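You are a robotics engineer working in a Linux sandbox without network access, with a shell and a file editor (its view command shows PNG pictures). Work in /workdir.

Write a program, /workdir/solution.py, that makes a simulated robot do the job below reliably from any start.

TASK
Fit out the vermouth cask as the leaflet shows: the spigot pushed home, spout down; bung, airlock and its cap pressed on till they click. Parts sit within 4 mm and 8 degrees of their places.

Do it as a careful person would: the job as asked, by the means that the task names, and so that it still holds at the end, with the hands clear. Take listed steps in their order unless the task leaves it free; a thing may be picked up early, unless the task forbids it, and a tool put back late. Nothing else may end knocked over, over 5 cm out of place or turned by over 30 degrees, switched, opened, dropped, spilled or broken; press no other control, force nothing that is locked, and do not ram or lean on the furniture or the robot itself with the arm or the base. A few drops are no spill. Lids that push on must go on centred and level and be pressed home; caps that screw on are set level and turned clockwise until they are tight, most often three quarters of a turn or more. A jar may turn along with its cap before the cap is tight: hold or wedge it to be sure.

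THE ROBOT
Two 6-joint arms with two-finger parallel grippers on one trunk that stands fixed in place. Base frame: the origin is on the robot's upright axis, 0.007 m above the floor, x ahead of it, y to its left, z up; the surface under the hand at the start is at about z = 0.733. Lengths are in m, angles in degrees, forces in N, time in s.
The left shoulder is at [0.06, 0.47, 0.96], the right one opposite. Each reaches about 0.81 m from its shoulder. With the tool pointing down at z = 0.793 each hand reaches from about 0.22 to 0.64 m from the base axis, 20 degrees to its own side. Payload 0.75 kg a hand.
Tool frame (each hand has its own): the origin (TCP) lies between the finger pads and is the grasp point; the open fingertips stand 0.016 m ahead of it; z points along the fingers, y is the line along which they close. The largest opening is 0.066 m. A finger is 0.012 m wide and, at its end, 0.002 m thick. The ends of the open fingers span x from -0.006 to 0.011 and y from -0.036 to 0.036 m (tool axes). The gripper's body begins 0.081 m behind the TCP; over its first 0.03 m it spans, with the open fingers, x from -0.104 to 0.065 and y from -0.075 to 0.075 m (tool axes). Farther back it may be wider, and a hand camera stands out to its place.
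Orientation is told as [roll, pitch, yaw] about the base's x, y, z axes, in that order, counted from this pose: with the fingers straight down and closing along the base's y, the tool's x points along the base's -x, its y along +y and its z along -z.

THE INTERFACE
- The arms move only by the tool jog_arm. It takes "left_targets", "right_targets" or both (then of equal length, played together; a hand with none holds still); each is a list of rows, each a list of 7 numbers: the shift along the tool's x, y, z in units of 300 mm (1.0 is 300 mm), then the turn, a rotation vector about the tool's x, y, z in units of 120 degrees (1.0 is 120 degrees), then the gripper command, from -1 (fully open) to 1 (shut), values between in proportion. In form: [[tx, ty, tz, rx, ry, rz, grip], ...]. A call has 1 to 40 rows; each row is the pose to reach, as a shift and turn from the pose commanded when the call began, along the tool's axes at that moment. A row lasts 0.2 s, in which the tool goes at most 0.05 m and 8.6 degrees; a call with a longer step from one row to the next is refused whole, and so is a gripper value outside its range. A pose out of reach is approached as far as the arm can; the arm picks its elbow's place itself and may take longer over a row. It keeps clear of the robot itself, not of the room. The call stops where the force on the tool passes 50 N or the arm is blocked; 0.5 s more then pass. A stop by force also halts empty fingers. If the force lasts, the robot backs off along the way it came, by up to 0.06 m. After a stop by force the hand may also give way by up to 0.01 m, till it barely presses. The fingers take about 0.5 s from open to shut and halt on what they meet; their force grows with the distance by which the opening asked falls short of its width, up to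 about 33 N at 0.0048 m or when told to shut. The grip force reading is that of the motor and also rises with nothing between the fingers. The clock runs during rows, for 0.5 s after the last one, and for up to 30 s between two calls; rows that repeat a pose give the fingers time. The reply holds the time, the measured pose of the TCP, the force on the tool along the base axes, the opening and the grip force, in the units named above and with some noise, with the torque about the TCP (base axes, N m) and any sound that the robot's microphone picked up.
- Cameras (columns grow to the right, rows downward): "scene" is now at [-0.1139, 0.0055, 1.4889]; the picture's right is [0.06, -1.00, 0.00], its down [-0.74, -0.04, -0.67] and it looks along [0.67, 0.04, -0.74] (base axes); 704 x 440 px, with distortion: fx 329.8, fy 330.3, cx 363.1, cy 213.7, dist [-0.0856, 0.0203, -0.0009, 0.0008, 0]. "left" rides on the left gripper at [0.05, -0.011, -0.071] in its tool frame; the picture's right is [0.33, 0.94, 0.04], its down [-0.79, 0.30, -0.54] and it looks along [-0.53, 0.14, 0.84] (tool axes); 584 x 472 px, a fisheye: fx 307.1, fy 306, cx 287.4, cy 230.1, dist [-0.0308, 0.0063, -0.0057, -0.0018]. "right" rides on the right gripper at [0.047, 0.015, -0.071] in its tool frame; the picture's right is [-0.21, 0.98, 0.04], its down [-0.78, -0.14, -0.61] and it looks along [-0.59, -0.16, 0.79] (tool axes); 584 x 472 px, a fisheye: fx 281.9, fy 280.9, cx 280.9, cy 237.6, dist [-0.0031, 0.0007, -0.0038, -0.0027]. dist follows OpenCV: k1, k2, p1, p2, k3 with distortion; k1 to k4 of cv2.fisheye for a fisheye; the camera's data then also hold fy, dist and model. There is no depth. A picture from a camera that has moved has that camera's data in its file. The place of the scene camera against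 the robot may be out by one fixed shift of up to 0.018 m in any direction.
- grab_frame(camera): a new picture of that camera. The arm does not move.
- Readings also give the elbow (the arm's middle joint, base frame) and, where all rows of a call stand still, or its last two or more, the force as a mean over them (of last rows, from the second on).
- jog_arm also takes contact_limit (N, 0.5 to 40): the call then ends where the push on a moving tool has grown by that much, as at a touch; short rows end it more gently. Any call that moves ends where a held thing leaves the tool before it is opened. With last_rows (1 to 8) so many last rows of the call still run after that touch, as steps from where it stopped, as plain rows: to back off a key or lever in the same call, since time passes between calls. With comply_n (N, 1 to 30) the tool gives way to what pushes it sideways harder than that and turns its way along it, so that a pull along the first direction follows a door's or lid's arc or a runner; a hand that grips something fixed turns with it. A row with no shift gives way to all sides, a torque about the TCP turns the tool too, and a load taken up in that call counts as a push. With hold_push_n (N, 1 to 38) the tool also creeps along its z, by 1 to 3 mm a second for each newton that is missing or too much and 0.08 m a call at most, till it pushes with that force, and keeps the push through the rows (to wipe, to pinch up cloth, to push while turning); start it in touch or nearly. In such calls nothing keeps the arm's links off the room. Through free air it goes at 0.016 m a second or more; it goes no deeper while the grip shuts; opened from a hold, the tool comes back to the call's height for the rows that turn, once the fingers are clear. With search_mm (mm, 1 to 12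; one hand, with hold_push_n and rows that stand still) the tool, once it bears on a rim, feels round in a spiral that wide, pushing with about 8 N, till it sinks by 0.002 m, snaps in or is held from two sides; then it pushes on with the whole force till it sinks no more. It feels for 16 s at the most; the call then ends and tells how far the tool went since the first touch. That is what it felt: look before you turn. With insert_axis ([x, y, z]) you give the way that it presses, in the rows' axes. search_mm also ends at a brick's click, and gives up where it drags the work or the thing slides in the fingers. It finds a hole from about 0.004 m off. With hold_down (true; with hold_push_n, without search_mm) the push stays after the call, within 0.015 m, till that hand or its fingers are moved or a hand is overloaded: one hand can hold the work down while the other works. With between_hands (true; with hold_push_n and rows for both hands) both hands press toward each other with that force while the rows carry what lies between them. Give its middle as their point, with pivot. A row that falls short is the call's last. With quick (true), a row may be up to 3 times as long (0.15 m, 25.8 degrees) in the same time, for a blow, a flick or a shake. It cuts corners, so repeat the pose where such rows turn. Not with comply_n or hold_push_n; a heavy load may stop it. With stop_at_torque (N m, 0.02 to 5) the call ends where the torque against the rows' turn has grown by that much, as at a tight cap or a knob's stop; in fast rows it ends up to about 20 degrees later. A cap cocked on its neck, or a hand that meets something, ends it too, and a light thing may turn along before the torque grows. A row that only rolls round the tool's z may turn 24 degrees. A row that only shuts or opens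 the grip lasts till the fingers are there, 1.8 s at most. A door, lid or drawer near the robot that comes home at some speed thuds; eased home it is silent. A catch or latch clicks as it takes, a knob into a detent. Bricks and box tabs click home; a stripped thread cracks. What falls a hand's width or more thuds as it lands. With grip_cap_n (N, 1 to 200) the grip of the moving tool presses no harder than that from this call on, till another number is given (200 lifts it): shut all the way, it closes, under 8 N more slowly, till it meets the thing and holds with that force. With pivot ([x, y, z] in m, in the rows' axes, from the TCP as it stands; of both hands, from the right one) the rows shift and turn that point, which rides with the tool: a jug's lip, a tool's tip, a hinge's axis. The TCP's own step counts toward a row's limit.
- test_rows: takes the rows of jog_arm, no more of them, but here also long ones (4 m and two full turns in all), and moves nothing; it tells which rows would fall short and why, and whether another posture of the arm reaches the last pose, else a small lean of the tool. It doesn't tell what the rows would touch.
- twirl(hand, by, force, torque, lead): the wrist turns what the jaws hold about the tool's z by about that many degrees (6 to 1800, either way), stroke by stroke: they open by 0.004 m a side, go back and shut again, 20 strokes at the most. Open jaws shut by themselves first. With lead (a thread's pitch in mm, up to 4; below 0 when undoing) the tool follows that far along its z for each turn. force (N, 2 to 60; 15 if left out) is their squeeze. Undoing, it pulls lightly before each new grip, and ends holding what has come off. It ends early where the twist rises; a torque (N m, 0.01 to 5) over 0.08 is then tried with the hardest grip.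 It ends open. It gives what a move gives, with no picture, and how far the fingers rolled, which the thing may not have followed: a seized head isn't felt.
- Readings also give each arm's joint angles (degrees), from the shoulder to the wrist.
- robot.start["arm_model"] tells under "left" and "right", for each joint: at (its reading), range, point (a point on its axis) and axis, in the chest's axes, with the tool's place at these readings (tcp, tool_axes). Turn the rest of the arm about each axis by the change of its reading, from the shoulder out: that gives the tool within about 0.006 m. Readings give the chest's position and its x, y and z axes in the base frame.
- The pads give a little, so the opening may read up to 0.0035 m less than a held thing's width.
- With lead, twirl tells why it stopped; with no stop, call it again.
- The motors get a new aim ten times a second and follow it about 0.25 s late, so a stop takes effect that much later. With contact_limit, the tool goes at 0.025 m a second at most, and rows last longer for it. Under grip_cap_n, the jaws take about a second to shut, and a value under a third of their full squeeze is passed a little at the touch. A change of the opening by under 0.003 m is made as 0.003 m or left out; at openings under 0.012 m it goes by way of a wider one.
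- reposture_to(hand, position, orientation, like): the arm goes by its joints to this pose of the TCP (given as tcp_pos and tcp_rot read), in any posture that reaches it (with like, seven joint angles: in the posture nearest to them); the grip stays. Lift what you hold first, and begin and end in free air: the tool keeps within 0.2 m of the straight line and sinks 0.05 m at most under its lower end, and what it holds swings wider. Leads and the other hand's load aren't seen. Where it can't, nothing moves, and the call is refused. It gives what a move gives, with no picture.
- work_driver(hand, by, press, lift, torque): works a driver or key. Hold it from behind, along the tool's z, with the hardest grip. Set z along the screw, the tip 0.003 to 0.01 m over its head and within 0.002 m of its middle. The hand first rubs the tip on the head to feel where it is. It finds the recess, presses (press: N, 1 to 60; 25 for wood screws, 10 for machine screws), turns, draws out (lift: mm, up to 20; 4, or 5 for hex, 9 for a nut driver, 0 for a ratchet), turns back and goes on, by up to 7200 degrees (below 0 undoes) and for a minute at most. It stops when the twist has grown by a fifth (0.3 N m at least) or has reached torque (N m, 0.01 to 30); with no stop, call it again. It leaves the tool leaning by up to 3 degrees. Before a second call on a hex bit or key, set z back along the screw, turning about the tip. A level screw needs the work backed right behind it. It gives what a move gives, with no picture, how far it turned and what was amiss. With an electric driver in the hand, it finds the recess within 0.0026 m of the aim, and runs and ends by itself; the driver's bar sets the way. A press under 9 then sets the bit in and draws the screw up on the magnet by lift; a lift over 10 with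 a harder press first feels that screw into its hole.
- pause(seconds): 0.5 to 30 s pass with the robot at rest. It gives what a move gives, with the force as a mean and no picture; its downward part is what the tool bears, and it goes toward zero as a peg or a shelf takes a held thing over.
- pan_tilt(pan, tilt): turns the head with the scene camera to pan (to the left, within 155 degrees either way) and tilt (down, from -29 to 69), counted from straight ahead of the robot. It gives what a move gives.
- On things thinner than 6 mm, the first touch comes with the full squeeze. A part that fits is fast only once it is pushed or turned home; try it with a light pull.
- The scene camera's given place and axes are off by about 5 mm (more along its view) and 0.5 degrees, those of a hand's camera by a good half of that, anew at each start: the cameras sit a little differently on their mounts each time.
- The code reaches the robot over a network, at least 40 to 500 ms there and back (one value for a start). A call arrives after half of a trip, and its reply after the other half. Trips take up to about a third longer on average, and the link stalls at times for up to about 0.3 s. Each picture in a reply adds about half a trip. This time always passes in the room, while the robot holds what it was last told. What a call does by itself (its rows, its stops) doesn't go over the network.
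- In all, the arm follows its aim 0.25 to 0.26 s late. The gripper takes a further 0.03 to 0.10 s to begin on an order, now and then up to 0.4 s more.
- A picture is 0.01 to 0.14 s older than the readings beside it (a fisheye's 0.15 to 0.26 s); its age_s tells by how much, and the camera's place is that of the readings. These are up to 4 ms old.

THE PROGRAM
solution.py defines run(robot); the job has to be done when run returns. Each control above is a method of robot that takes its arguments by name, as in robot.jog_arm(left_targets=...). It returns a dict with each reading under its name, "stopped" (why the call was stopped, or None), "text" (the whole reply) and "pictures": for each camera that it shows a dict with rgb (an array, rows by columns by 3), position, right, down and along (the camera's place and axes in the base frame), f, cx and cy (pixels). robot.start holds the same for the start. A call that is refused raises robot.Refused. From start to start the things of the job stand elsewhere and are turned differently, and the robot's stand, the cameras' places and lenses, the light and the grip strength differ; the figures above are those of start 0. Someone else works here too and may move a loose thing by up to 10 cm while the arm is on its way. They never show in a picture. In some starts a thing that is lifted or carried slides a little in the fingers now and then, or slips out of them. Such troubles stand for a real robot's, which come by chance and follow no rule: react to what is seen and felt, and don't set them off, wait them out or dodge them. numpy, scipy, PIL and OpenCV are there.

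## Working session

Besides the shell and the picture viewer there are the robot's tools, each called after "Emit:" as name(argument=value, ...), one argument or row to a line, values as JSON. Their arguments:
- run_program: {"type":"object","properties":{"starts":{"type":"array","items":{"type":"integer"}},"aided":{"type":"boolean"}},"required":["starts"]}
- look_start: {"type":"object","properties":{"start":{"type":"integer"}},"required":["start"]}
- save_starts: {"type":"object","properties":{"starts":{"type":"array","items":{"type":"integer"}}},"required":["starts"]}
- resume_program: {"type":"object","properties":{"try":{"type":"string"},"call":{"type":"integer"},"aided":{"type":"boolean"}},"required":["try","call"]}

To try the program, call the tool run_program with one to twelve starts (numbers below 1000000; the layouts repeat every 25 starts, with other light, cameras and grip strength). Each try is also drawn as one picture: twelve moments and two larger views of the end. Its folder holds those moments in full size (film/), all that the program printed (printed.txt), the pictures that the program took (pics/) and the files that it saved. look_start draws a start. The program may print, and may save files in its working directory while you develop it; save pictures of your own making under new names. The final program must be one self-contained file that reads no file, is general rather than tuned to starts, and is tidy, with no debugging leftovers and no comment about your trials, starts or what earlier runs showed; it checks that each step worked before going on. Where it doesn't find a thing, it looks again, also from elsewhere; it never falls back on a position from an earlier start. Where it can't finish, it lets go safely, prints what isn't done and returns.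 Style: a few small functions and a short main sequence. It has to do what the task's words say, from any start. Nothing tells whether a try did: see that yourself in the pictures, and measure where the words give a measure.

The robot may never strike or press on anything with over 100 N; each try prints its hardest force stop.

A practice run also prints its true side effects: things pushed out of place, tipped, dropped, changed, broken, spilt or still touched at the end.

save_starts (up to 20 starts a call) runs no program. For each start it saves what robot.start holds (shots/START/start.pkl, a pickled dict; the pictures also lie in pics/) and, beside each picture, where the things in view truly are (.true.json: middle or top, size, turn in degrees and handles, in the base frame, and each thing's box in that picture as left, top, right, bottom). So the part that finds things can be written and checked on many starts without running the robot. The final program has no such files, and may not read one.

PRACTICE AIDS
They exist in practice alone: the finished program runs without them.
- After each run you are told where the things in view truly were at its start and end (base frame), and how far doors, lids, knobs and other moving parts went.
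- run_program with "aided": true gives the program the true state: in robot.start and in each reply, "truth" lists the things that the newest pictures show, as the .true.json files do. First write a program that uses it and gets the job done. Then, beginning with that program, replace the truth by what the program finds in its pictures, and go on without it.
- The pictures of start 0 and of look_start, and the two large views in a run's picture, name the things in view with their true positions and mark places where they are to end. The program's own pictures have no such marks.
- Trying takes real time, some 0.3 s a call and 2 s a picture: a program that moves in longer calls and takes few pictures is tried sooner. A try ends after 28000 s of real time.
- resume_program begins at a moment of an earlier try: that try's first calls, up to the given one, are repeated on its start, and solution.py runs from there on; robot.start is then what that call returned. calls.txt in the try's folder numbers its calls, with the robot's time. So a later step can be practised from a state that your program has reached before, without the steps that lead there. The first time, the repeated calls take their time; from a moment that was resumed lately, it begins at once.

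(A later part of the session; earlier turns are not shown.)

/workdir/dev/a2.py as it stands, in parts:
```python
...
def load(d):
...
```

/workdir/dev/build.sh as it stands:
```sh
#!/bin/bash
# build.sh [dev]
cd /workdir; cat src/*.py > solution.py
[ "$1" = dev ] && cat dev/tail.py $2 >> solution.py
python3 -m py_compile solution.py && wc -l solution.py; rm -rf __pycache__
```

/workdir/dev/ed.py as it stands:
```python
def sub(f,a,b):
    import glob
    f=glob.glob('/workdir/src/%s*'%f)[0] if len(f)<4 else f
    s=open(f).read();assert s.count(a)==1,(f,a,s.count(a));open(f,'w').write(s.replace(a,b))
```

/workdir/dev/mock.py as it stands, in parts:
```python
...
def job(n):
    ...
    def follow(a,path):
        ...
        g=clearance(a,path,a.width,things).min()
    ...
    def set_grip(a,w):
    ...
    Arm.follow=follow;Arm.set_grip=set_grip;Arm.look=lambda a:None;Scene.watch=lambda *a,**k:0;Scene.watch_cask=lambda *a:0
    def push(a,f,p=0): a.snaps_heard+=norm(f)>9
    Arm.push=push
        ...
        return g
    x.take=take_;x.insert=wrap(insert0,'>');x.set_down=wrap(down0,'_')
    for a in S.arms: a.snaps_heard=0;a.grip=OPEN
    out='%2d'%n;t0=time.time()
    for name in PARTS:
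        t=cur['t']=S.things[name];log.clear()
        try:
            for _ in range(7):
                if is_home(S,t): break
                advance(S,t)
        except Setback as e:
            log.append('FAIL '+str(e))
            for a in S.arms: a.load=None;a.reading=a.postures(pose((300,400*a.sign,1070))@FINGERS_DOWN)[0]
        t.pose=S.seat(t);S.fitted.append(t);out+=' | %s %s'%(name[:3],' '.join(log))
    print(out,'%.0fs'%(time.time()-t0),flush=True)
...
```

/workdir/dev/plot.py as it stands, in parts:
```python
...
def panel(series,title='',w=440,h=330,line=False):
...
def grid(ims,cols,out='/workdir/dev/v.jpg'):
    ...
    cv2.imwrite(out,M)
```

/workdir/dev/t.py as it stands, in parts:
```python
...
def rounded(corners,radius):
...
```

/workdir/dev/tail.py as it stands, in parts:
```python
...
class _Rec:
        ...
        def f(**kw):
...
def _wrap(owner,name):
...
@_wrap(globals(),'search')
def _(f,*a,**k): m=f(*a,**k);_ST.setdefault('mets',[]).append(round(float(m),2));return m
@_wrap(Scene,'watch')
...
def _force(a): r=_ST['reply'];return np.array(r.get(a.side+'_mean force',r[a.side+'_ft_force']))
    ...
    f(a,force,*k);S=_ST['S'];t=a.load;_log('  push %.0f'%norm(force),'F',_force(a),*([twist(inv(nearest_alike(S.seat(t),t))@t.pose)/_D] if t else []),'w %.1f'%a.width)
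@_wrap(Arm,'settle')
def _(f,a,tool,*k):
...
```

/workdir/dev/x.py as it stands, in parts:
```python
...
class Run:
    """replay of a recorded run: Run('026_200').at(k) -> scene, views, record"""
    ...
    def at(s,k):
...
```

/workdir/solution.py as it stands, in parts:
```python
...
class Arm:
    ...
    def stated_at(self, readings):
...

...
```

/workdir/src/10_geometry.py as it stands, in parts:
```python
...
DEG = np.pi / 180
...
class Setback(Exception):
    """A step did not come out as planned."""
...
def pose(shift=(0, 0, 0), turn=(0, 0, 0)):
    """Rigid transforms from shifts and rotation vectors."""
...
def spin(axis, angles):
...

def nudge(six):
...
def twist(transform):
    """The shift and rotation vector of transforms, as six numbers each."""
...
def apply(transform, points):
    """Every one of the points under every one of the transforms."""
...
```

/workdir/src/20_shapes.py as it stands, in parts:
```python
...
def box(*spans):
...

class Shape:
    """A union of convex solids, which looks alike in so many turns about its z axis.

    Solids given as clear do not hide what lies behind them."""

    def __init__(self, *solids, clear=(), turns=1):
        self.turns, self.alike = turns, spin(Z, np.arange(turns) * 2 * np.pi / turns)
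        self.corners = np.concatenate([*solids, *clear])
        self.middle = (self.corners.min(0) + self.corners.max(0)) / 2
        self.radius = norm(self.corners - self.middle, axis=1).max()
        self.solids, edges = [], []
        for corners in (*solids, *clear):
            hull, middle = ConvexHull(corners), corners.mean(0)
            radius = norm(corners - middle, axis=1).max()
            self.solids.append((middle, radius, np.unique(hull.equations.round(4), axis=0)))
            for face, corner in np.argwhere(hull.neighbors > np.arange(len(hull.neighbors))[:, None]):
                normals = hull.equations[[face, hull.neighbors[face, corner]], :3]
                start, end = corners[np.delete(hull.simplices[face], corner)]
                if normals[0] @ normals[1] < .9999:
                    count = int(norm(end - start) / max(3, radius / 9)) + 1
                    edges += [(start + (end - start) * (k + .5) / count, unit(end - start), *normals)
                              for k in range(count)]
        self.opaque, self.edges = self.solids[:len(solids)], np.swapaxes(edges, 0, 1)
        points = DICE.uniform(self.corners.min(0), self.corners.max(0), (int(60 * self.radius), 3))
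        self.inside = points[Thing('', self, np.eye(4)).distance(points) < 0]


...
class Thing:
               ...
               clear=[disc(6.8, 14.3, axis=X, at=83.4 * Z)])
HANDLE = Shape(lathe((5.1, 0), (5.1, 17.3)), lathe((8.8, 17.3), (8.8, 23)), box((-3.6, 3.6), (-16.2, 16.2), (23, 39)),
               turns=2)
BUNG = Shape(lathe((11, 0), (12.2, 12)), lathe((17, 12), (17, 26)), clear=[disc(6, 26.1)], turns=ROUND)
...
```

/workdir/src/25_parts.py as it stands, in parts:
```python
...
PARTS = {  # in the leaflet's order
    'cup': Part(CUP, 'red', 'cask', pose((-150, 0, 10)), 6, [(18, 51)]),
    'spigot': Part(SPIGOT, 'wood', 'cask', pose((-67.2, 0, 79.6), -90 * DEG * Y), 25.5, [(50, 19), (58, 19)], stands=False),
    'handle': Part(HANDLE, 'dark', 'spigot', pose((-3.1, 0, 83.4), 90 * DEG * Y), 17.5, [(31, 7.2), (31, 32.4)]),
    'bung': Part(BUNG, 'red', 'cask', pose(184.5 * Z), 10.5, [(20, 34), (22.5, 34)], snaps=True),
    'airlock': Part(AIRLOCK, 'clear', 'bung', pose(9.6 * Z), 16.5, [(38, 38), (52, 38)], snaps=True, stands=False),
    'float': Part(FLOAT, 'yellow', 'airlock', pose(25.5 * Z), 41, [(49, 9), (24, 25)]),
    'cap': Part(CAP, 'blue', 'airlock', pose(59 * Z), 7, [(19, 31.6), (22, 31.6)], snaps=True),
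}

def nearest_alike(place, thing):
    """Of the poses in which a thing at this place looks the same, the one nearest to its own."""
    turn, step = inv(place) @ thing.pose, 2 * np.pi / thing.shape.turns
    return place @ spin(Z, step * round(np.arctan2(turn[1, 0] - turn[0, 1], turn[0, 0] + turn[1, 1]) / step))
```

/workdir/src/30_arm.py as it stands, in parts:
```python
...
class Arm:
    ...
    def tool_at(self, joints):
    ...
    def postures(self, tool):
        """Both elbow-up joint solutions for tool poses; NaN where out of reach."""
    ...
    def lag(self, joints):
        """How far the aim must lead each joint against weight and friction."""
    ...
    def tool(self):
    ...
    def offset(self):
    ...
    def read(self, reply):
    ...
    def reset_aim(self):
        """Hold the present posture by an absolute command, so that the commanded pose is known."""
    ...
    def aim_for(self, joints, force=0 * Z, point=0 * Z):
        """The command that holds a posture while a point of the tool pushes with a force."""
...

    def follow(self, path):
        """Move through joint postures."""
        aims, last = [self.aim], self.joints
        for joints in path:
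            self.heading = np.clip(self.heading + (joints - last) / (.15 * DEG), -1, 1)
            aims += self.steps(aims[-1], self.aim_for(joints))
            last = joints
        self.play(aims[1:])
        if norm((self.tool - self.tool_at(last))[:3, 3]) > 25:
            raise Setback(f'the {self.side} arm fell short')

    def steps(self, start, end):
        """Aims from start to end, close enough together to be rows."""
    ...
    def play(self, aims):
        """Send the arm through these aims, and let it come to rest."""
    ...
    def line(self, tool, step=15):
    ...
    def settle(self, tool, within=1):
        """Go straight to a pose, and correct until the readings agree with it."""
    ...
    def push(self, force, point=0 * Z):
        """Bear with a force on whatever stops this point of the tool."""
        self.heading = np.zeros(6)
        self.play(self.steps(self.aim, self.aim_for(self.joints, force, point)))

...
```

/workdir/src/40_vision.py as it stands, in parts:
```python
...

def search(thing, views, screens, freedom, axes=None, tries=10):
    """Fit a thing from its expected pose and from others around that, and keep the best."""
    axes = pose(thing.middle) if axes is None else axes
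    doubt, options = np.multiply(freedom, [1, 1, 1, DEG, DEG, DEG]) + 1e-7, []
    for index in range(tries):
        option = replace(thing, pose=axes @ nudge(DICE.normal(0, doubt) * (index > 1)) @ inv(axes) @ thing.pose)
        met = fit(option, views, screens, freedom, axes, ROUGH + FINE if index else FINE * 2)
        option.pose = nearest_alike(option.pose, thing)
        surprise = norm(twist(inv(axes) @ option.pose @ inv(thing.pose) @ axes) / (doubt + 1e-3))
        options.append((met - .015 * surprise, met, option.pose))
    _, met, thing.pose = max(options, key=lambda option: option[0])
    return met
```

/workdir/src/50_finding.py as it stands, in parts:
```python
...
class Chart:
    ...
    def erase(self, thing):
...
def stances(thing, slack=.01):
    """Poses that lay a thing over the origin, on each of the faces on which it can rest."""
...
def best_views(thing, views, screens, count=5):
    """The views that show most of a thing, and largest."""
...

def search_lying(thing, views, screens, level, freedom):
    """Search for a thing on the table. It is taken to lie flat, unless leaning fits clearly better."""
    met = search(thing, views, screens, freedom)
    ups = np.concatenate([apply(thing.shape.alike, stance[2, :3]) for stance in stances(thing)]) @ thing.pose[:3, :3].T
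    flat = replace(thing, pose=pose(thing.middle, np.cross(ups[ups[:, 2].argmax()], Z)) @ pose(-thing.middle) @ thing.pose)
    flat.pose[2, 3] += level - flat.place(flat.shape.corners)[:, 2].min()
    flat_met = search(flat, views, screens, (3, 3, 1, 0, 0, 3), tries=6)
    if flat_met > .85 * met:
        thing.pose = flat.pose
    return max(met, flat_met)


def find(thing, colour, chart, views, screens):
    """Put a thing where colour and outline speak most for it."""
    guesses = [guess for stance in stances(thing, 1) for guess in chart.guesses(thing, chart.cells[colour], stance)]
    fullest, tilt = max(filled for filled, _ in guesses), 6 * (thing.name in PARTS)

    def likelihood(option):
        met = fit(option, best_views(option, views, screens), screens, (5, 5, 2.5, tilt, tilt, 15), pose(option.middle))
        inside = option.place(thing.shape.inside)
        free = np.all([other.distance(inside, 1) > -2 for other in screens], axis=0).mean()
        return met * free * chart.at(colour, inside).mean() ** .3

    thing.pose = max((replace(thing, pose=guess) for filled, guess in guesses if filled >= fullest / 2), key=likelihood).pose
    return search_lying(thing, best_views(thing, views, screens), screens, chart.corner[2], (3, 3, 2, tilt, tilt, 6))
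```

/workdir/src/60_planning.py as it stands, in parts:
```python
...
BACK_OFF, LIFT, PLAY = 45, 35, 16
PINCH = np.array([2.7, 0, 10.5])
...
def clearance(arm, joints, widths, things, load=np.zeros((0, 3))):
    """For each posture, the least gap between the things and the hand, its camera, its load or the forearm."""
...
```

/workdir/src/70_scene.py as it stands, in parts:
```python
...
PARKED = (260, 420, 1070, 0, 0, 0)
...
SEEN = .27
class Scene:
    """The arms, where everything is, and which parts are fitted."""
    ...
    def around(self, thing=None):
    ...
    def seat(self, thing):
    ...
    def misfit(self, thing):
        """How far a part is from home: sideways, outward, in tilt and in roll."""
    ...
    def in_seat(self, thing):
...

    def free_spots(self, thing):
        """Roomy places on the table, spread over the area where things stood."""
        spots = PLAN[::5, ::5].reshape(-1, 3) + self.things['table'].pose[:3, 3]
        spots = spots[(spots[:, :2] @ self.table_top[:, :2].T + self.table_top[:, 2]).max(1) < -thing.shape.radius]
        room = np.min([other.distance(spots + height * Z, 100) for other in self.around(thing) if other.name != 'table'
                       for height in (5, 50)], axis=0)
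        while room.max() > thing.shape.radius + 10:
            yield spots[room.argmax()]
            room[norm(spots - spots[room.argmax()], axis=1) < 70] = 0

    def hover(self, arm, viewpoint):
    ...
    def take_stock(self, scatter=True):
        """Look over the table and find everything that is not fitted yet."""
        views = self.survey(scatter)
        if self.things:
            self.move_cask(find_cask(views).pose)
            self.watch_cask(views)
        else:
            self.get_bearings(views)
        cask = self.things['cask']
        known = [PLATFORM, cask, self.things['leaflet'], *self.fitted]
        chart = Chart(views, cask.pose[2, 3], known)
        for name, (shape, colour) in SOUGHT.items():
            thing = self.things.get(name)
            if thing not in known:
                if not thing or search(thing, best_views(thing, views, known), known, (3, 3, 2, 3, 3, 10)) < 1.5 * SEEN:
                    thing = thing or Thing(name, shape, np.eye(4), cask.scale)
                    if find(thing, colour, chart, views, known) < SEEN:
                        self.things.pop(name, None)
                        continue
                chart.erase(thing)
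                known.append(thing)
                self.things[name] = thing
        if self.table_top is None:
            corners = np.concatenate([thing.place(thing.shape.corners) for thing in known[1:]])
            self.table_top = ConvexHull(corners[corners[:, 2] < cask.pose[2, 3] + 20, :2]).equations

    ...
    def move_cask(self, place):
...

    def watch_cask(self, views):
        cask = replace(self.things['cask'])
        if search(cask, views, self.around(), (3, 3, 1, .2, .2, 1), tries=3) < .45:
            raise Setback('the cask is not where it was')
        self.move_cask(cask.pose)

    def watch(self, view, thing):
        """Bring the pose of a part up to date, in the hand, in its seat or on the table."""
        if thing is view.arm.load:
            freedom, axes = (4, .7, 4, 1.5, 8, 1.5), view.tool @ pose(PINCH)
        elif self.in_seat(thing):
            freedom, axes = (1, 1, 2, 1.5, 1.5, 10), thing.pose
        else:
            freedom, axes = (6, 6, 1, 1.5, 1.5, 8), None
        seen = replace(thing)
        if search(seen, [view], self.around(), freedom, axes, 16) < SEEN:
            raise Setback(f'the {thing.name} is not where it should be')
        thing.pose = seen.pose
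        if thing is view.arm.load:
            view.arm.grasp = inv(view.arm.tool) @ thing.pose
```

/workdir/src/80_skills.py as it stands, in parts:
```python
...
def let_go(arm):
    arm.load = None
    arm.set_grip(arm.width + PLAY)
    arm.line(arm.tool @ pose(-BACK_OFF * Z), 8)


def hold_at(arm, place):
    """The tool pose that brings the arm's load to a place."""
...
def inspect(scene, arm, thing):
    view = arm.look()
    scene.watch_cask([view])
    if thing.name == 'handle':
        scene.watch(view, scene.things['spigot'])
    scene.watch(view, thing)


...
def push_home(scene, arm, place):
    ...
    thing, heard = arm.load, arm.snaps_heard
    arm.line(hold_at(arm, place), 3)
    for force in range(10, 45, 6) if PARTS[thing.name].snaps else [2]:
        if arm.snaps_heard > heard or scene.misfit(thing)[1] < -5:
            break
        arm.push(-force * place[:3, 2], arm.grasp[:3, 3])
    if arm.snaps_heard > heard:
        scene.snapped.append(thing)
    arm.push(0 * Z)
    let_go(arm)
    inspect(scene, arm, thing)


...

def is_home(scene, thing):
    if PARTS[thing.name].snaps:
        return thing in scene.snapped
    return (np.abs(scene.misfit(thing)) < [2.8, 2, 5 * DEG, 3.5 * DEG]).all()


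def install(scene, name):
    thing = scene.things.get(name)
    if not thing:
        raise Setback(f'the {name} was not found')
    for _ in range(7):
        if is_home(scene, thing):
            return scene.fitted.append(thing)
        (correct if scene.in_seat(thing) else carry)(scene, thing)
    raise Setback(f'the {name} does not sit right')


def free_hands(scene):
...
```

View /workdir/dev/v.jpg

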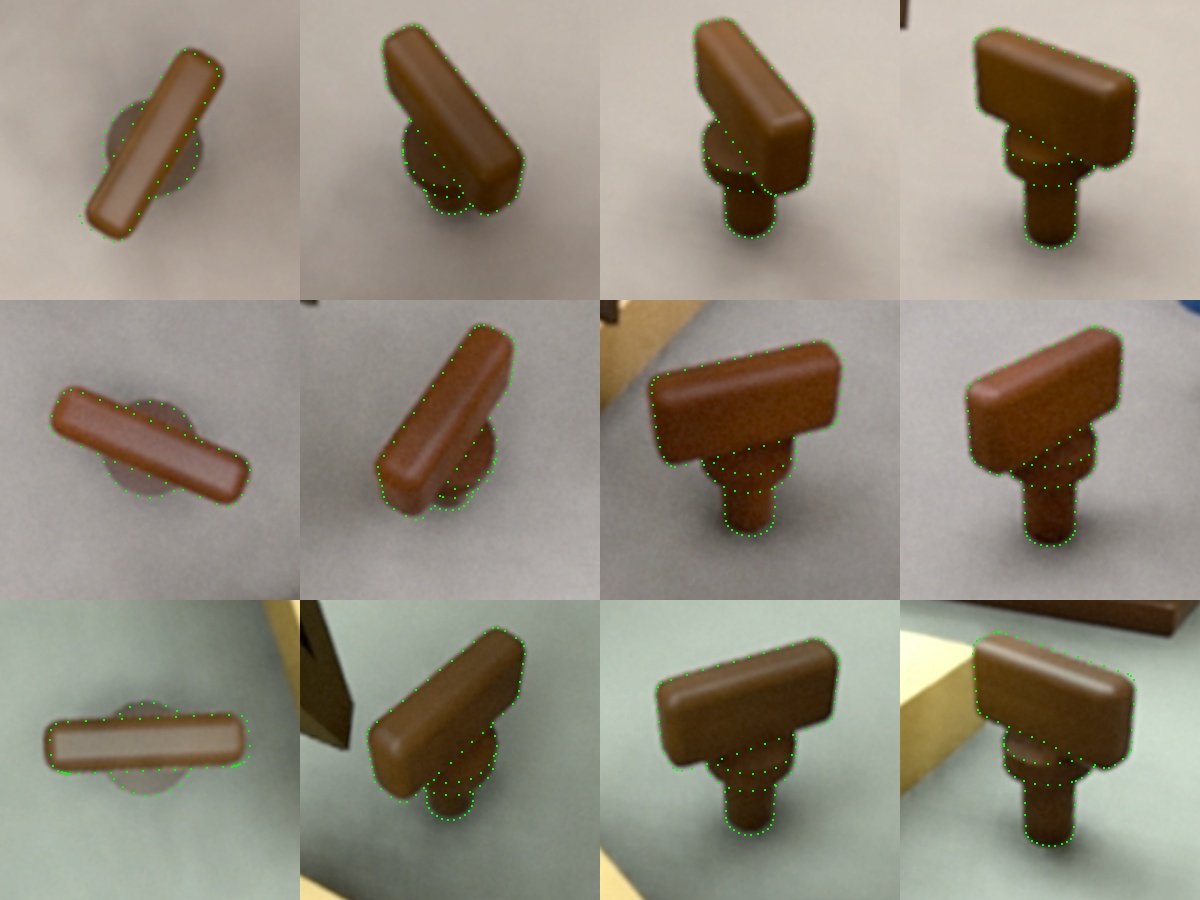

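```bash
cd /workdir/dev; python3 - <<'E'
from ed import *
sub('20','''class Shape:''','''def rounded(corners, radius):
    """A box with its edges rounded off."""
    ball = apply(spin(Z, np.arange(15, 360, 30) * DEG), apply(spin(Y, np.arange(15, 180, 30) * DEG), 1.035 * Z)).reshape(-1, 3)
    return corners.mean(0) + np.sign(ball) * (np.ptp(corners, axis=0) / 2 - radius) + radius * ball


class Shape:''')
sub('20','''(8.8, 23)), box((-3.6, 3.6), (-16.2, 16.2), (23, 39)),
               turns=2)''','''(8.8, 22.2)),
               rounded(box((-4.1, 4.1), (-16.8, 16.8), (22.5, 39.5)), 2.4), turns=2)''')
sub('25',"[(31, 7.2), (31, 32.4)]","[(30, 8.2)]")
sub('30','''    def follow(self, path):
        """Move through joint postures."""
        aims, last = [self.aim], self.joints
        for joints in path:
            self.heading = np.clip(self.heading + (joints - last) / (.15 * DEG), -1, 1)
            aims += self.steps(aims[-1], self.aim_for(joints))
            last = joints
        self.play(aims[1:])
        if norm((self.tool - self.tool_at(last))[:3, 3]) > 25:''','''    def follow(self, path):
        """Move through joint postures."""
        aims, self.goal = [self.aim], self.joints
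        for joints in path:
            self.heading = np.clip(self.heading + (joints - self.goal) / (.15 * DEG), -1, 1)
            aims += self.steps(aims[-1], self.aim_for(joints))
            self.goal = joints
        self.play(aims[1:])
        if norm((self.tool - self.tool_at(self.goal))[:3, 3]) > 25:''')
sub('30','''        """Bear with a force on whatever stops this point of the tool."""
        self.heading = np.zeros(6)
        self.play(self.steps(self.aim, self.aim_for(self.joints, force, point)))''','''        """Bear with a force on whatever keeps this point of the tool from its last goal."""
        self.play(self.steps(self.aim, self.aim_for(self.goal, force, point)))''')
sub('40','''def search(thing, views, screens, freedom, axes=None, tries=10):
    """Fit a thing from its expected pose and from others around that, and keep the best."""''','''def search(thing, views, screens, freedom, axes=None, tries=10):
    """Fit a thing from its expected pose and from others around that; returns the best share met, and its pose."""''')
sub('40','''    _, met, thing.pose = max(options, key=lambda option: option[0])
    return met
''','''    return max(options, key=lambda option: option[0])[1:]


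def unless_clearly(usual, unusual):
    """The result of the usual search, unless that of the other is clearly better."""
    return usual if usual[0] > .85 * unusual[0] else unusual
''')
s=open('../src/50_finding.py').read();a=s.index('def search_lying');b=s.index('def find(thing')
s=s[:a]+'''def search_lying(thing, views, screens, level, freedom):
    """Search for a thing on the table, where it mostly lies flat but may lean on something."""
    leaning = search(thing, views, screens, freedom)
    flat = replace(thing, pose=leaning[1])
    ups = np.concatenate([apply(flat.shape.alike, stance[2, :3]) for stance in stances(flat)]) @ flat.pose[:3, :3].T
    flat.pose = pose(flat.middle, np.cross(ups[ups[:, 2].argmax()], Z)) @ pose(-flat.middle) @ flat.pose
    flat.pose[2, 3] += level - flat.place(flat.shape.corners)[:, 2].min()
    return unless_clearly(search(flat, views, screens, (3, 3, 1, 0, 0, 3), tries=6), leaning)


'''+s[b:];open('../src/50_finding.py','w').write(s)
sub('50','''    """Put a thing where colour and outline speak most for it."""''','''    """Search for a thing wherever colour and outline speak most for it."""''')
sub('50','''    thing.pose = max((replace(thing, pose=guess) for filled, guess in guesses if filled >= fullest / 2), key=likelihood).pose
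    return search_lying(thing, best_views(thing, views,''','''    best = max((replace(thing, pose=guess) for filled, guess in guesses if filled >= fullest / 2), key=likelihood)
    return search_lying(best, best_views(best, views,''')
s=open('../src/70_scene.py').read();a=s.index('            thing = self.things.get(name)');b=s.index('        if self.table_top is None')
s=s[:a]+'''            thing = self.things.get(name) or Thing(name, shape, np.eye(4), cask.scale)
            if thing not in known:
                met, thing.pose = search(thing, best_views(thing, views, known), known, (2, 2, 1, 1, 1, 6))
                if met < 1.5 * SEEN:
                    met, thing.pose = find(thing, colour, chart, views, known)
                if met < SEEN:
                    raise Setback(f'the {name} was not found')
                chart.erase(thing)
                known.append(thing)
                self.things[name] = thing
'''+s[b:]
s=s[:s.index('    def watch_cask')]+'''    def watch_cask(self, views):
        met, place = search(self.things['cask'], views, self.around(), (3, 3, 1, .2, .2, 1), tries=6)
        if met < .45:
            raise Setback('the cask is not where it was')
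        self.move_cask(place)

    def watch(self, view, thing):
        """Bring the pose of a part up to date, in the hand, in its seat or on the table."""
        sight, pinch = ([view], self.around()), view.tool @ pose(PINCH)
        if thing is view.arm.load:
            met, place = unless_clearly(search(thing, *sight, (.7, .7, .7, 1, 1, 1), pinch, 3),
                                        search(thing, *sight, (4, .7, 4, 1, 8, 1), pinch, 16))
        elif self.in_seat(thing):
            met, place = search(thing, *sight, (1, 1, 2, 1.5, 1.5, 15), thing.pose, 16)
            off = twist(inv(self.seat(thing)) @ place)
            sunk = replace(thing, pose=self.seat(thing) @ nudge(off * [1, 1, 0, 0, 0, 1]))
            met, place = unless_clearly(search(sunk, *sight, (1, 1, .3, .7, .7, 3), sunk.pose, 4), (met, place))
        else:
            met, place = search_lying(thing, *sight, self.things['table'].pose[2, 3], (6, 6, 1, 1.5, 1.5, 8))
        if met < SEEN:
            raise Setback(f'the {thing.name} is not where it should be')
        thing.pose = place
        if thing is view.arm.load:
            view.arm.grasp = inv(view.arm.tool) @ place


''';open('../src/70_scene.py','w').write(s)
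sub('80','''    arm.set_grip(arm.width + PLAY)
    arm.line(arm.tool @ pose(-BACK''','''    arm.set_grip(arm.width + 4.5)
    arm.set_grip(arm.width + PLAY - 3)
    arm.line(arm.tool @ pose(-BACK''')
sub('80','''    if thing.name == 'handle':
        scene.watch(view, scene.things['spigot'])
    scene.watch(view, thing)
''','''    for name in TAP if thing.name in TAP else [thing.name]:
        if name == thing.name or scene.in_seat(scene.things[name]):
            scene.watch(view, scene.things[name])
''')
sub('25','''def nearest_alike''','''def nearest_alike''')
sub('25','''snaps=True),
}
''','''snaps=True),
}
TAP = 'spigot', 'handle'  # both sit loosely, so that work on one may move the other
''')
sub('80','''    arm.line(hold_at(arm, place), 3)
    for force in range(10, 45, 6) if PARTS[thing.name].snaps else [2]:
        if arm.snaps_heard > heard or scene.misfit(thing)[1] < -5:
            break
        arm.push(-force * place[:3, 2], arm.grasp[:3, 3])
    if arm.snaps_heard > heard:
        scene.snapped.append(thing)
    arm.push(0 * Z)
    let_go(arm)
    inspect(scene, arm, thing)
''','''    if PARTS[thing.name].snaps:
        arm.line(hold_at(arm, place), 3)
        for force in range(6, 45, 6):
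            if arm.snaps_heard > heard or scene.misfit(thing)[1] < -5:
                break
            arm.push(-force * place[:3, 2], arm.grasp[:3, 3])
        arm.push(0 * Z)
    else:
        arm.line(hold_at(arm, place @ pose(place[2, 2] * Z)), 3)
        arm.settle(hold_at(arm, place @ pose(place[2, 2] * Z)))
    let_go(arm)
    inspect(scene, arm, thing)
    if arm.snaps_heard > heard and scene.in_seat(thing):
        scene.snapped.append(thing)
        thing.pose = scene.seat(thing)
''')
sub('/workdir/dev/tail.py',"@_wrap(Arm,'settle')",'''@_wrap(Arm,'play')
def _(f,a,aims):
    r=dict(side=a.side,aim0=a.aim.copy(),q0=a.reading.copy(),aims=np.array(aims),off=a.offset.copy(),heading=a.heading.copy(),goal=getattr(a,'goal',None),load=a.load and a.load.name,by=[x.name for x in _tb.extract_stack()[-14:-1] if x.name not in('_','<lambda>')])
    try: f(a,aims)
    finally:
        with open('plays.pkl','ab') as g: _pk.dump(dict(r,q=a.reading.copy(),F=_force(a),call=_ST['n']),g)
@_wrap(Arm,'settle')''')
sub('/workdir/dev/tail.py',"round(float(m),2)","round(float(m[0]),2)")
sub('/workdir/dev/mock.py',"norm(f)>9","norm(f)>5")
E
time timeout 550 python3 mock.py 2>&1 | sort -n | tail -24 | cut -d'|' -f3 | tr '\n' '|'
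```

```text
real	0m0.788s
user	0m0.825s
sys	0m0.190s
```

```bash
cd /workdir/dev; python3 - <<'E'
from ed import *
s=open('../src/80_skills.py').read()
s=s[:s.index('def is_home')]+'''def assemble(scene):
    """Work on the first part that is not home, until all are."""
    for _ in range(24):
        if not scene.undone():
            return
        thing = scene.things[scene.undone()[0]]
        (correct if scene.in_seat(thing) else carry)(scene, thing)
        if scene.is_home(thing):
            scene.fitted.append(thing)


def free_hands(scene):
    for arm in scene.arms:
        arm.reset_aim()
        if arm.load or clearance(arm, arm.joints[None], arm.width, scene.around())[0] < 10:
            let_go(arm)


def run(robot):
    scene = Scene(robot)
    for attempt in range(5):
        try:
            free_hands(scene)
            scene.take_stock(scatter=attempt > 0)
            assemble(scene)
            break
        except (Setback, robot.Refused) as reason:
            print('Setback:', reason)
    for arm in scene.arms:
        scene.hover(arm, PARKED)
'''
open('../src/80_skills.py','w').write(s)
sub('70','''    def free_spots(''','''    def is_home(self, thing):
        """A part that was fitted well is left alone while it keeps within somewhat wider limits."""
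        limits = (3.3, 3, 6 * DEG, 5.5 * DEG) if thing in self.fitted else (2.6, 2, 4 * DEG, 3 * DEG)
        return thing in self.snapped if PARTS[thing.name].snaps else (np.abs(self.misfit(thing)) < limits).all()

    def undone(self):
        return [name for name in PARTS if name not in self.things or not self.is_home(self.things[name])]

    def free_spots(''')
sub('70','''                met, thing.pose = search(thing, best_views(thing, views, known), known, (2, 2, 1, 1, 1, 6))
                if met < 1.5 * SEEN:''','''                met, thing.pose = search(thing, best_views(thing, views, known), known, (2, 2, 1, 1, 1, 6))
                if met < 1.5 * SEEN or name not in self.things:''')
sub('/workdir/dev/mock.py',"is_home(S,t)","S.is_home(t)")
sub('/workdir/dev/mock.py',"advance(S,t)","(correct if S.in_seat(t) else carry)(S,t)")
E
time timeout 550 python3 mock.py 2>&1 | sort -n | tail -24 | cut -d'|' -f4 | tr '\n' '|'
```

```text
 han L1/10 >1/10 | han L1/0 >1/0 | han R1/10 >1/10 | han L1/0 >1/0 | han FAIL no hand can take the handle to its seat | han R2/40 >2/40 | han R1/20 >2/20 | han R1/20 >2/20 | han L1/10 >2/10 | han R1/40 >2/40 | han R1/30 >2/30 | han R1/20 >2/20 | han R1/0 >1/0 | han R2/40 >2/40 | han FAIL no hand can take the handle to its seat | han L1/10 >1/10 | han R1/10 >2/10 | han R1/0 >1/0 | han R1/10 >1/10 | han R1/10 >2/10 | han R1/30 >2/30 | han R2/30 >2/30 | han R1/10 >2/10 | han R1/10 >2/10 |
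real	1m24.458s
user	2m44.795s
sys	0m0.801s
```

```bash
cd /workdir; dev/build.sh dev
```

```text
1354 solution.py
```

Emit:
run_program(
  starts=[200,203,208,212],
  aided=true,
)

```text
start 200: the program ran to its end; ended at 1226 s after 501 calls; force stops 0; side effects: vc key is still touched; picture: runs/027_start200/film.png
truly, at the start (base frame, m): vermouth cask middle [0.46, -0.038, 0.827], turned -94.0 degrees; wooden spigot middle [0.639, 0.275, 0.746], turned -49.0 degrees; spigot handle middle [0.407, 0.121, 0.752], turned -90.0 degrees; copper drip cup middle [0.357, 0.243, 0.746], turned 59.0 degrees; airlock float middle [0.561, -0.212, 0.758], turned -90.0 degrees; bored bung middle [0.272, -0.377, 0.746], turned -157.0 degrees; airlock body middle [0.308, -0.155, 0.752], turned 87.0 degrees; airlock cap middle [0.28, -0.238, 0.746], turned 161.0 degrees; tap rest middle [0.579, 0.169, 0.753], turned -97.0 degrees; fittings block middle [0.46, -0.346, 0.744], turned -83.0 degrees
truly, at the end (base frame, m): vermouth cask middle [0.465, -0.045, 0.827], turned -93.0 degrees; wooden spigot middle [0.397, -0.041, 0.801], turned -94.0 degrees; spigot handle middle [0.081, -0.086, 0.149], turned 145.0 degrees; copper drip cup middle [0.365, -0.039, 0.757], turned -4.0 degrees; airlock float middle [0.561, -0.212, 0.758], turned -90.0 degrees; bored bung middle [0.272, -0.377, 0.746], turned -157.0 degrees; airlock body middle [0.308, -0.155, 0.752], turned 87.0 degrees; airlock cap middle [0.28, -0.238, 0.746], turned 161.0 degrees; fittings block middle [0.46, -0.346, 0.744], turned -83.0 degrees
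Setback: the handle is not where it should be
Setback: the handle is not where it should be
Setback: the right hand missed the handle
Setback: the right hand missed the handle
Setback: no hand can set the handle right
cupL > spiL > spiL spiR hanL > hanR spiL spiL spiR spiL ! hanR ! hanR ! hanR ! ! | fitted 3 | real 1176 cpu 104

start 203: the program ran to its end; ended at 897 s after 432 calls; force stops 0; side effects: none; picture: runs/027_start203/film.png
truly, at the start (base frame, m): vermouth cask middle [0.459, 0.182, 0.828], turned -109.0 degrees; wooden spigot middle [0.434, 0.372, 0.746], turned 55.0 degrees; spigot handle middle [0.256, -0.026, 0.753], turned 122.0 degrees; copper drip cup middle [0.605, 0.345, 0.746], turned -3.0 degrees; airlock float middle [0.366, 0.027, 0.758], turned 120.0 degrees; bored bung middle [0.447, -0.264, 0.746], turned 168.0 degrees; airlock body middle [0.48, 0.03, 0.752], turned 131.0 degrees; airlock cap middle [0.347, -0.155, 0.746], turned 153.0 degrees; fittings block middle [0.496, -0.154, 0.744], turned -65.0 degrees; tap rest middle [0.525, 0.323, 0.753], turned -100.0 degrees; leaflet middle [0.728, 0.265, 0.861], turned -101.0 degrees
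truly, at the end (base frame, m): vermouth cask middle [0.459, 0.181, 0.828], turned -109.0 degrees; wooden spigot middle [0.396, 0.204, 0.801], turned -109.0 degrees; spigot handle middle [0.363, 0.215, 0.823], turned -109.0 degrees; copper drip cup middle [0.366, 0.215, 0.758], turned -9.0 degrees; airlock float middle [0.366, 0.027, 0.758], turned 120.0 degrees; bored bung middle [0.292, -0.057, 0.746], turned -19.0 degrees; airlock body middle [0.48, 0.03, 0.752], turned 131.0 degrees; airlock cap middle [0.347, -0.155, 0.746], turned 153.0 degrees; tap rest middle [0.525, 0.323, 0.753], turned -100.0 degrees
Setback: the left hand missed the bung
Setback: the left hand missed the bung
Setback: the left hand missed the bung
Setback: the left hand missed the bung
Setback: the left hand missed the bung
cupL > spiL > spiL hanL > bunR _ bunL ! bunL ! bunL ! bunL ! bunL ! | fitted 3 | real 805 cpu 100

start 208: the program ran to its end; ended at 786 s after 406 calls; force stops 0; side effects: none; picture: runs/027_start208/film.png
truly, at the start (base frame, m): vermouth cask middle [0.405, 0.203, 0.84], turned -91.0 degrees; wooden spigot middle [0.512, 0.484, 0.749], turned -32.0 degrees; spigot handle middle [0.289, -0.095, 0.756], turned -59.0 degrees; copper drip cup middle [0.325, 0.411, 0.749], turned -138.0 degrees; airlock float middle [0.371, 0.069, 0.762], turned -144.0 degrees; bored bung middle [0.431, -0.207, 0.749], turned 3.0 degrees; airlock body middle [0.593, 0.025, 0.755], turned 49.0 degrees; airlock cap middle [0.366, -0.214, 0.749], turned -87.0 degrees; fittings block middle [0.497, -0.112, 0.747], turned -45.0 degrees; tap rest middle [0.418, 0.379, 0.757], turned -136.0 degrees; leaflet middle [0.687, 0.3, 0.866], turned -85.0 degrees
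truly, at the end (base frame, m): vermouth cask middle [0.405, 0.203, 0.84], turned -91.0 degrees; wooden spigot middle [0.331, 0.204, 0.811], turned -91.0 degrees; spigot handle middle [0.292, 0.205, 0.835], turned -92.0 degrees; copper drip cup middle [0.293, 0.206, 0.762], turned 84.0 degrees; airlock float middle [0.454, 0.201, 1.001], turned 44.0 degrees; bored bung middle [0.454, 0.202, 0.948], turned -90.0 degrees; airlock body middle [0.454, 0.202, 0.98], turned 99.0 degrees; airlock cap middle [0.454, 0.202, 1.022], turned -171.0 degrees; tap rest middle [0.418, 0.379, 0.757], turned -136.0 degrees
cupL > spiL > spiL hanL > hanL bunR _ bunL > airR _ airL > floL > capR _ capL > | fitted 7 | real 800 cpu 72

start 212: the program ran to its end; ended at 1108 s after 524 calls; force stops 0; side effects: vc bell is still touched; picture: runs/027_start212/film.png
truly, at the start (base frame, m): vermouth cask middle [0.381, 0.04, 0.837], turned -79.0 degrees; wooden spigot middle [0.445, 0.287, 0.751], turned 48.0 degrees; spigot handle middle [0.274, -0.223, 0.758], turned 65.0 degrees; copper drip cup middle [0.286, 0.324, 0.751], turned -38.0 degrees; airlock float middle [0.349, -0.216, 0.764], turned -45.0 degrees; bored bung middle [0.54, -0.1, 0.751], turned 3.0 degrees; airlock body middle [0.333, -0.091, 0.757], turned -179.0 degrees; airlock cap middle [0.528, -0.331, 0.751], turned -108.0 degrees; tap rest middle [0.489, 0.225, 0.759], turned -92.0 degrees; fittings block middle [0.476, -0.225, 0.749], turned -112.0 degrees
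truly, at the end (base frame, m): vermouth cask middle [0.382, 0.04, 0.837], turned -79.0 degrees; wooden spigot middle [0.313, 0.027, 0.809], turned -79.0 degrees; spigot handle middle [0.276, 0.021, 0.832], turned 101.0 degrees; copper drip cup middle [0.279, 0.02, 0.764], turned -142.0 degrees; airlock float middle [0.274, -0.423, 1.038], turned 39.0 degrees; bored bung middle [0.428, 0.049, 0.939], turned -3.0 degrees; airlock body middle [0.428, 0.049, 0.969], turned -21.0 degrees; airlock cap middle [0.528, -0.331, 0.751], turned -108.0 degrees; fittings block middle [0.476, -0.225, 0.749], turned -112.0 degrees; tap rest middle [0.489, 0.225, 0.759], turned -92.0 degrees
Setback: the airlock is not where it should be
Setback: the way is out of reach
Setback: the float is not where it should be
Setback: the way is out of reach
Setback: the float is not where it should be
cupL > spiL > hanR > bunR > airR ! airR > floR > ! _ floR > ! _ floR > ! _ floR > ! _ ! | fitted 5 | real 1033 cpu 102
```

```bash
cd /workdir/dev; cat > l.sh <<'E'
#!/bin/bash
# l.sh run from_call to_call [grep -v pattern]
f=$(ls /workdir/runs/${1/_/_start}/log.txt)
awk -v a=$2 -v b=$3 '/^\[/{n=substr($1,2)+0; if(n>=a&&n<=b){$2="";$1=n;print}}' $f | grep -v "${4:-zzzz}" | sed 's/  */ /g; s/\[ /[/g; s/ \]/]/g; s/-0\. /0 /g; s/\([0-9]\)\.\([] ]\)/\1\2/g; s/\([[ -]\)0\./\1./g' | cut -c1-${W:-170}
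E
chmod +x l.sh; cat > p.py <<'E'
from x import *
def plays(pat):
    P=[]
    for d in sorted(glob.glob('/workdir/runs/%s*/plays.pkl'%pat)):
        with open(d,'rb') as f:
            while f.peek(1): P.append(dict(pickle.load(f),run=d.split('/')[-2]))
    return P
if __name__=='__main__':
  P=[p for p in plays('027') if not {'push_home','push'}&set(p['by']) and not(p['load'] and 'insert' in p['by'] and 'travel' not in p['by'])]
  a=Run('027_200').at(1)[0].arms[0]
  q=np.array([p['q']+p['off'] for p in P]);lag=np.array([p['aims'][-1]-p['q'] for p in P])/DEG;dq=np.array([p['q']-p['q0'] for p in P])/DEG;H=np.array([p['heading'] for p in P]);da=np.array([p['aims'][-1]-p['aim0'] for p in P])/DEG
  M=[]
  for p,j in zip(P,q): a.heading=p['heading'];M.append(a.lag(j)/DEG)
  M=np.array(M);e=lag-M;mv=np.abs(da).max(1)>0
  grid([panel([(np.clip(dq[m,j],-2,2),np.clip(e[m,j],-.6,.6)) for m in (mv&(H[:,j]>.9),mv&(H[:,j]<-.9),mv&(abs(H[:,j])<.9),~mv)],'j%d err vs dq'%(j+1)) for j in range(6)],3)
E
python3 p.py
```

```text
(no output)
```

View /workdir/dev/v.jpg

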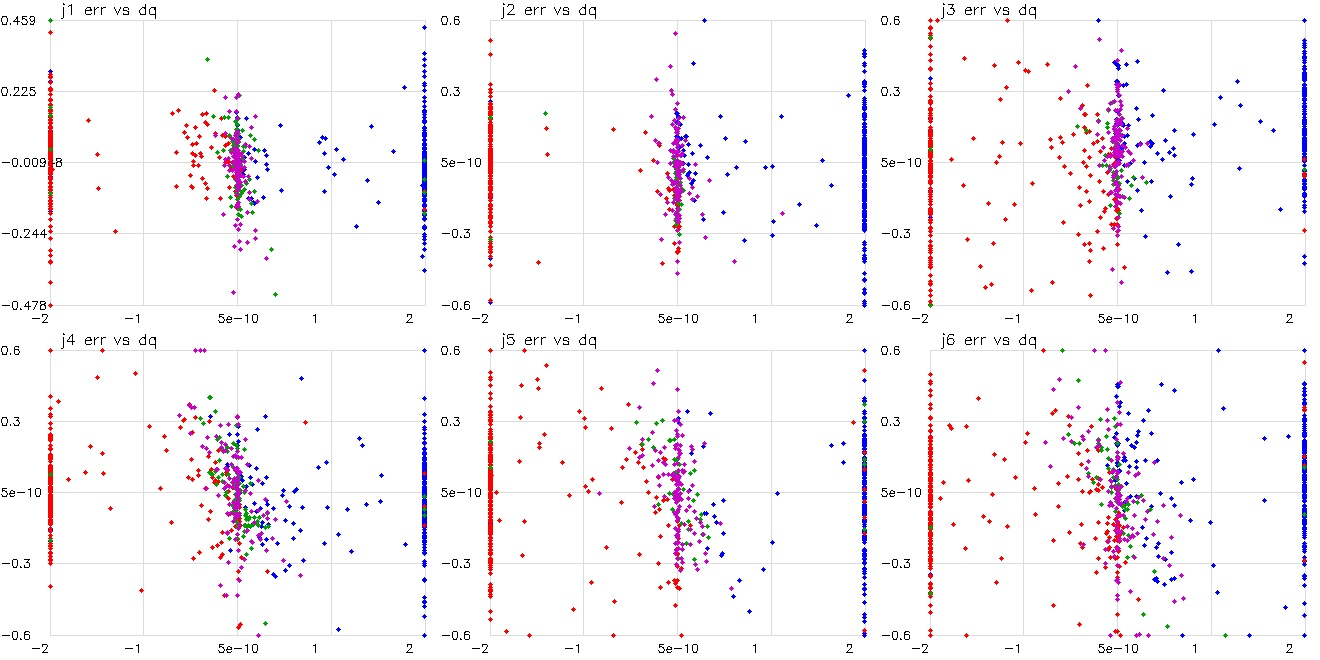

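```bash
cd /workdir/dev; cat >> p.py <<'E'
  np.set_printoptions(precision=2)
  call=np.array([p['call'] for p in P]);st=np.array(['settle' in p['by'] for p in P]);small=np.abs(dq).max(1)<1.5
  k=np.flatnonzero(st[1:]&st[:-1]&(np.diff(call)==1)&small[1:])+1
  for j in range(6):
    same=k[(H[k,j]*H[k-1,j]>.95)];rev=k[(H[k,j]*H[k-1,j]<-.95)]
    print(j+1,'same n',len(same),'corr %.2f'%np.corrcoef(e[same,j],e[same-1,j])[0,1],'sd(e) %.2f sd(de) %.2f'%(e[same,j].std(),(e[same,j]-e[same-1,j]).std()),'| rev n',len(rev),'e*H mean %.2f sd %.2f'%((e[rev,j]*H[rev,j]).mean(),(e[rev,j]*H[rev,j]).std()))
  for r in sorted({p['run'] for p in P}):
   for s in('left','right'):
    m=np.array([p['run']==r and p['side']==s for p in P])&mv
    print(r,s,'+',np.array([e[m&(H[:,j]>.9)&(dq[:,j]>.3),j].mean() for j in range(6)]),'-',np.array([e[m&(H[:,j]<-.9)&(dq[:,j]<-.3),j].mean() for j in range(6)]),'sd',np.array([e[m&(H[:,j]>.9)&(dq[:,j]>.3),j].std() for j in range(6)]))
  n=0
  for i in k:
    if i+3 in k and i+2 in k and i+1 in k and i-1 not in k and n<4:
        n+=1
        for m in range(i-1,i+4): print(call[m],'H',H[m,:3],'e',e[m],'cart',twist(inv(a.tool_at(P[m]['goal']))@a.tool_at(q[m]))/D6)
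        print()
E
python3 p.py
```

```text
1 same n 39 corr 0.82 sd(e) 0.08 sd(de) 0.05 | rev n 0 e*H mean nan sd nan
2 same n 64 corr 0.79 sd(e) 0.16 sd(de) 0.11 | rev n 3 e*H mean 0.30 sd 0.13
3 same n 94 corr 0.80 sd(e) 0.21 sd(de) 0.16 | rev n 5 e*H mean 0.34 sd 0.20
4 same n 59 corr 0.56 sd(e) 0.17 sd(de) 0.17 | rev n 9 e*H mean -0.04 sd 0.39
5 same n 53 corr 0.25 sd(e) 0.19 sd(de) 0.24 | rev n 10 e*H mean 0.14 sd 0.28
6 same n 73 corr 0.58 sd(e) 0.26 sd(de) 0.24 | rev n 9 e*H mean 0.18 sd 0.24
027_start200 left + [-0.02 -0.14  0.18 -0.01 -0.13 -0.01] - [ 0.02 -0.04  0.17 -0.01  0.02 -0.08] sd [0.11 0.21 0.2  0.13 0.19 0.18]
027_start200 right + [ 0.04 -0.04  0.18  0.02 -0.05  0.08] - [-0.01 -0.02  0.02  0.05  0.04 -0.02] sd [0.09 0.26 0.21 0.15 0.3  0.18]
027_start203 left + [-0.04  0.04  0.17 -0.05  0.06  0.01] - [-0.   -0.05 -0.27  0.06  0.08 -0.1 ] sd [0.13 0.13 0.18 0.14 0.2  0.23]
027_start203 right + [ 0.   -0.12  0.07 -0.02 -0.04  0.08] - [0.06 0.12 0.06 0.03 0.03 0.06] sd [0.1  0.18 0.12 0.1  0.2  0.19]
027_start208 left + [-0.02 -0.01  0.14 -0.15 -0.04 -0.05] - [ 0.01 -0.09  0.06  0.03 -0.01  0.03] sd [0.12 0.28 0.22 0.16 0.22 0.3 ]
027_start208 right + [-0.04 -0.04  0.12 -0.03 -0.08 -0.01] - [-0.03 -0.04 -0.06  0.2  -0.06 -0.05] sd [0.09 0.22 0.17 0.26 0.27 0.38]
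027_start212 left + [-0.01 -0.12  0.19 -0.06 -0.13 -0.02] - [-0.05  0.08  0.04  0.03 -0.07 -0.13] sd [0.13 0.19 0.19 0.17 0.25 0.22]
027_start212 right + [-0.03 -0.03  0.12 -0.01 -0.01 -0.01] - [ 0.07 -0.02 -0.13  0.06  0.03 -0.03] sd [0.14 0.22 0.26 0.22 0.33 0.28]
51 H [1.   1.   0.78] e [-0.14  0.15 -0.1  -0.37  0.32  0.05] cart [ 1.35  1.03 -0.33 -0.39  0.07  0.08]
52 H [0.06 1.   0.12] e [-0.19 -0.04 -0.11 -0.08  0.16  0.14] cart [ 0.87 -0.51  1.    0.04 -0.02 -0.21]
53 H [-1.    0.71 -0.58] e [ 0.01  0.    0.03  0.03 -0.44  0.12] cart [ 0.62 -1.16 -0.11  0.37  0.19 -0.15]
54 H [-0.95  0.71 -0.39] e [0.02 0.03 0.06 0.01 0.27 0.12] cart [-0.51  1.38 -0.39 -0.32 -0.14 -0.14]
55 H [-0.79  0.88  0.01] e [ 0.02 -0.04  0.08  0.22  0.09 -0.15] cart [-0.76  0.53 -0.06 -0.06 -0.17 -0.01]

192 H [-1.  1.  1.] e [ 0.02  0.28 -0.2   0.05  0.09 -0.27] cart [ 0.12 -0.29 -1.66  0.09 -0.16  0.27]
193 H [-0.86  1.   -0.3 ] e [ 0.01 -0.21  0.13  0.05 -0.18 -0.28] cart [ 0.46 -0.17  1.29 -0.02  0.25  0.27]
194 H [-0.79 -0.4   0.6 ] e [-0.01 -0.22  0.12 -0.22 -0.19 -0.19] cart [ 0.34  0.92  1.48 -0.27  0.23  0.26]
195 H [-0.88 -1.    1.  ] e [-0.    0.12 -0.07  0.09  0.18  0.01] cart [-0.48 -0.38 -0.82  0.14 -0.21 -0.05]
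196 H [-0.89 -0.18  0.55] e [-0.    0.12 -0.07  0.06 -0.14  0.02] cart [ 0.56 -0.03 -0.83  0.03  0.1  -0.04]

213 H [-0.37  1.   -1.  ] e [-0.13 -0.27  0.39 -0.33  0.    0.09] cart [-2.38  0.49  0.91 -0.08 -0.27  0.06]
214 H [-1.   -0.83  1.  ] e [-0.12 -0.26  0.33  0.28  0.14 -0.6 ] cart [-1.45 -0.52  1.05  0.25 -0.06  0.29]
215 H [-1. -1.  1.] e [-0.11 -0.27  0.34  0.28 -0.03 -0.58] cart [-1.02 -0.2   1.07  0.14  0.06  0.27]
216 H [-1. -1.  1.] e [-0.11 -0.27  0.34  0.28 -0.03 -0.58] cart [-1.02 -0.2   1.07  0.14  0.06  0.27]
217 H [-1. -1.  1.] e [-0.11 -0.27  0.34  0.28 -0.03 -0.58] cart [-1.02 -0.2   1.07  0.14  0.06  0.27]

280 H [ 1.  1. -1.] e [ 0.02 -0.28  0.44 -0.02 -0.   -0.1 ] cart [-0.69 -1.13  0.83  0.11 -0.1   0.13]
281 H [ 1.  -0.9  1. ] e [-0.04 -0.3   0.64  0.18 -0.14 -0.27] cart [-1.16 -1.65  0.21  0.23 -0.01  0.13]
282 H [ 0.76 -1.    1.  ] e [-0.03 -0.27  0.42  0.04  0.06  0.12] cart [-1.11 -1.03  0.79  0.18 -0.11 -0.17]
283 H [ 0.54 -1.    1.  ] e [-0.01 -0.15  0.07  0.01  0.29  0.23] cart [-0.47 -0.44  1.15  0.17 -0.12 -0.25]
284 H [ 0.45 -1.    1.  ] e [-0.03 -0.11 -0.01  0.01 -0.37 -0.28] cart [ 0.99  1.7   1.09 -0.39  0.3   0.25]
/workdir/dev/p.py:21: RuntimeWarning: Mean of empty slice.
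  print(j+1,'same n',len(same),'corr %.2f'%np.corrcoef(e[same,j],e[same-1,j])[0,1],'sd(e) %.2f sd(de) %.2f'%(e[same,j].std(),(e[same,j]-e[same-1,j]).std()),'| rev n',len(rev),'e*H mean %.2f sd %.2f'%((e[rev,j]*H[rev,j]).mean(),(e[rev,j]*H[rev,j]).std()))
numpy/_core/_methods.py:144: RuntimeWarning: invalid value encountered in scalar divide
  ret = ret.dtype.type(ret / rcount)
numpy/_core/_methods.py:222: RuntimeWarning: Degrees of freedom <= 0 for slice
  ret = _var(a, axis=axis, dtype=dtype, out=out, ddof=ddof,
numpy/_core/_methods.py:180: RuntimeWarning: invalid value encountered in divide
  arrmean = um.true_divide(arrmean, div, out=arrmean,
numpy/_core/_methods.py:214: RuntimeWarning: invalid value encountered in scalar divide
  ret = ret.dtype.type(ret / rcount)
```

```bash
cd /workdir; cat > dev/exp.py <<'E'
def run(robot):
    import pickle
    S=Scene(robot);a=S.arms[0];S.hover(S.arms[1],PARKED);S.hover(a,np.array((380,100,1000,0,-20,0)));a.line(pose(-25*Z)@a.tool);R={}
    def go(aim,rep,**kw):
        row=np.r_[twist(inv(a.stated_at(a.aim))@a.stated_at(aim))/np.repeat([300,120*DEG],3),-1].tolist()
        r=robot.jog_arm(left_targets=[row]*rep,**kw);a.read(r);a.aim=aim;return np.r_[aim,a.reading,r['t']]
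    d=np.array([1,1,1,1,1,1])*DEG;a0=a.aim.copy()
    for name,step,rep,kw in (('tiny',.001,3,{}),('small',.05,3,{}),('back',-.05,3,{}),('rep1',.05,1,{}),('rep8',-.05,8,{}),('contact',.05,3,dict(contact_limit=40)),('big',-.3,3,{}),('big2',.3,3,{})):
        R[name]=np.array([go(a.aim+step*d,rep,**kw) for _ in range(24)])
    L=[]
    for i in range(24):
        aim=a.aim-.05*d;a.aim_for=lambda j:aim;a.reset_aim();L.append(np.r_[aim,a.reading,0])
    R['repo']=np.array(L)
    pickle.dump(R,open('R.pkl','wb'))
E
cat src/*.py dev/exp.py > solution.py
```

```text
(no output)
```

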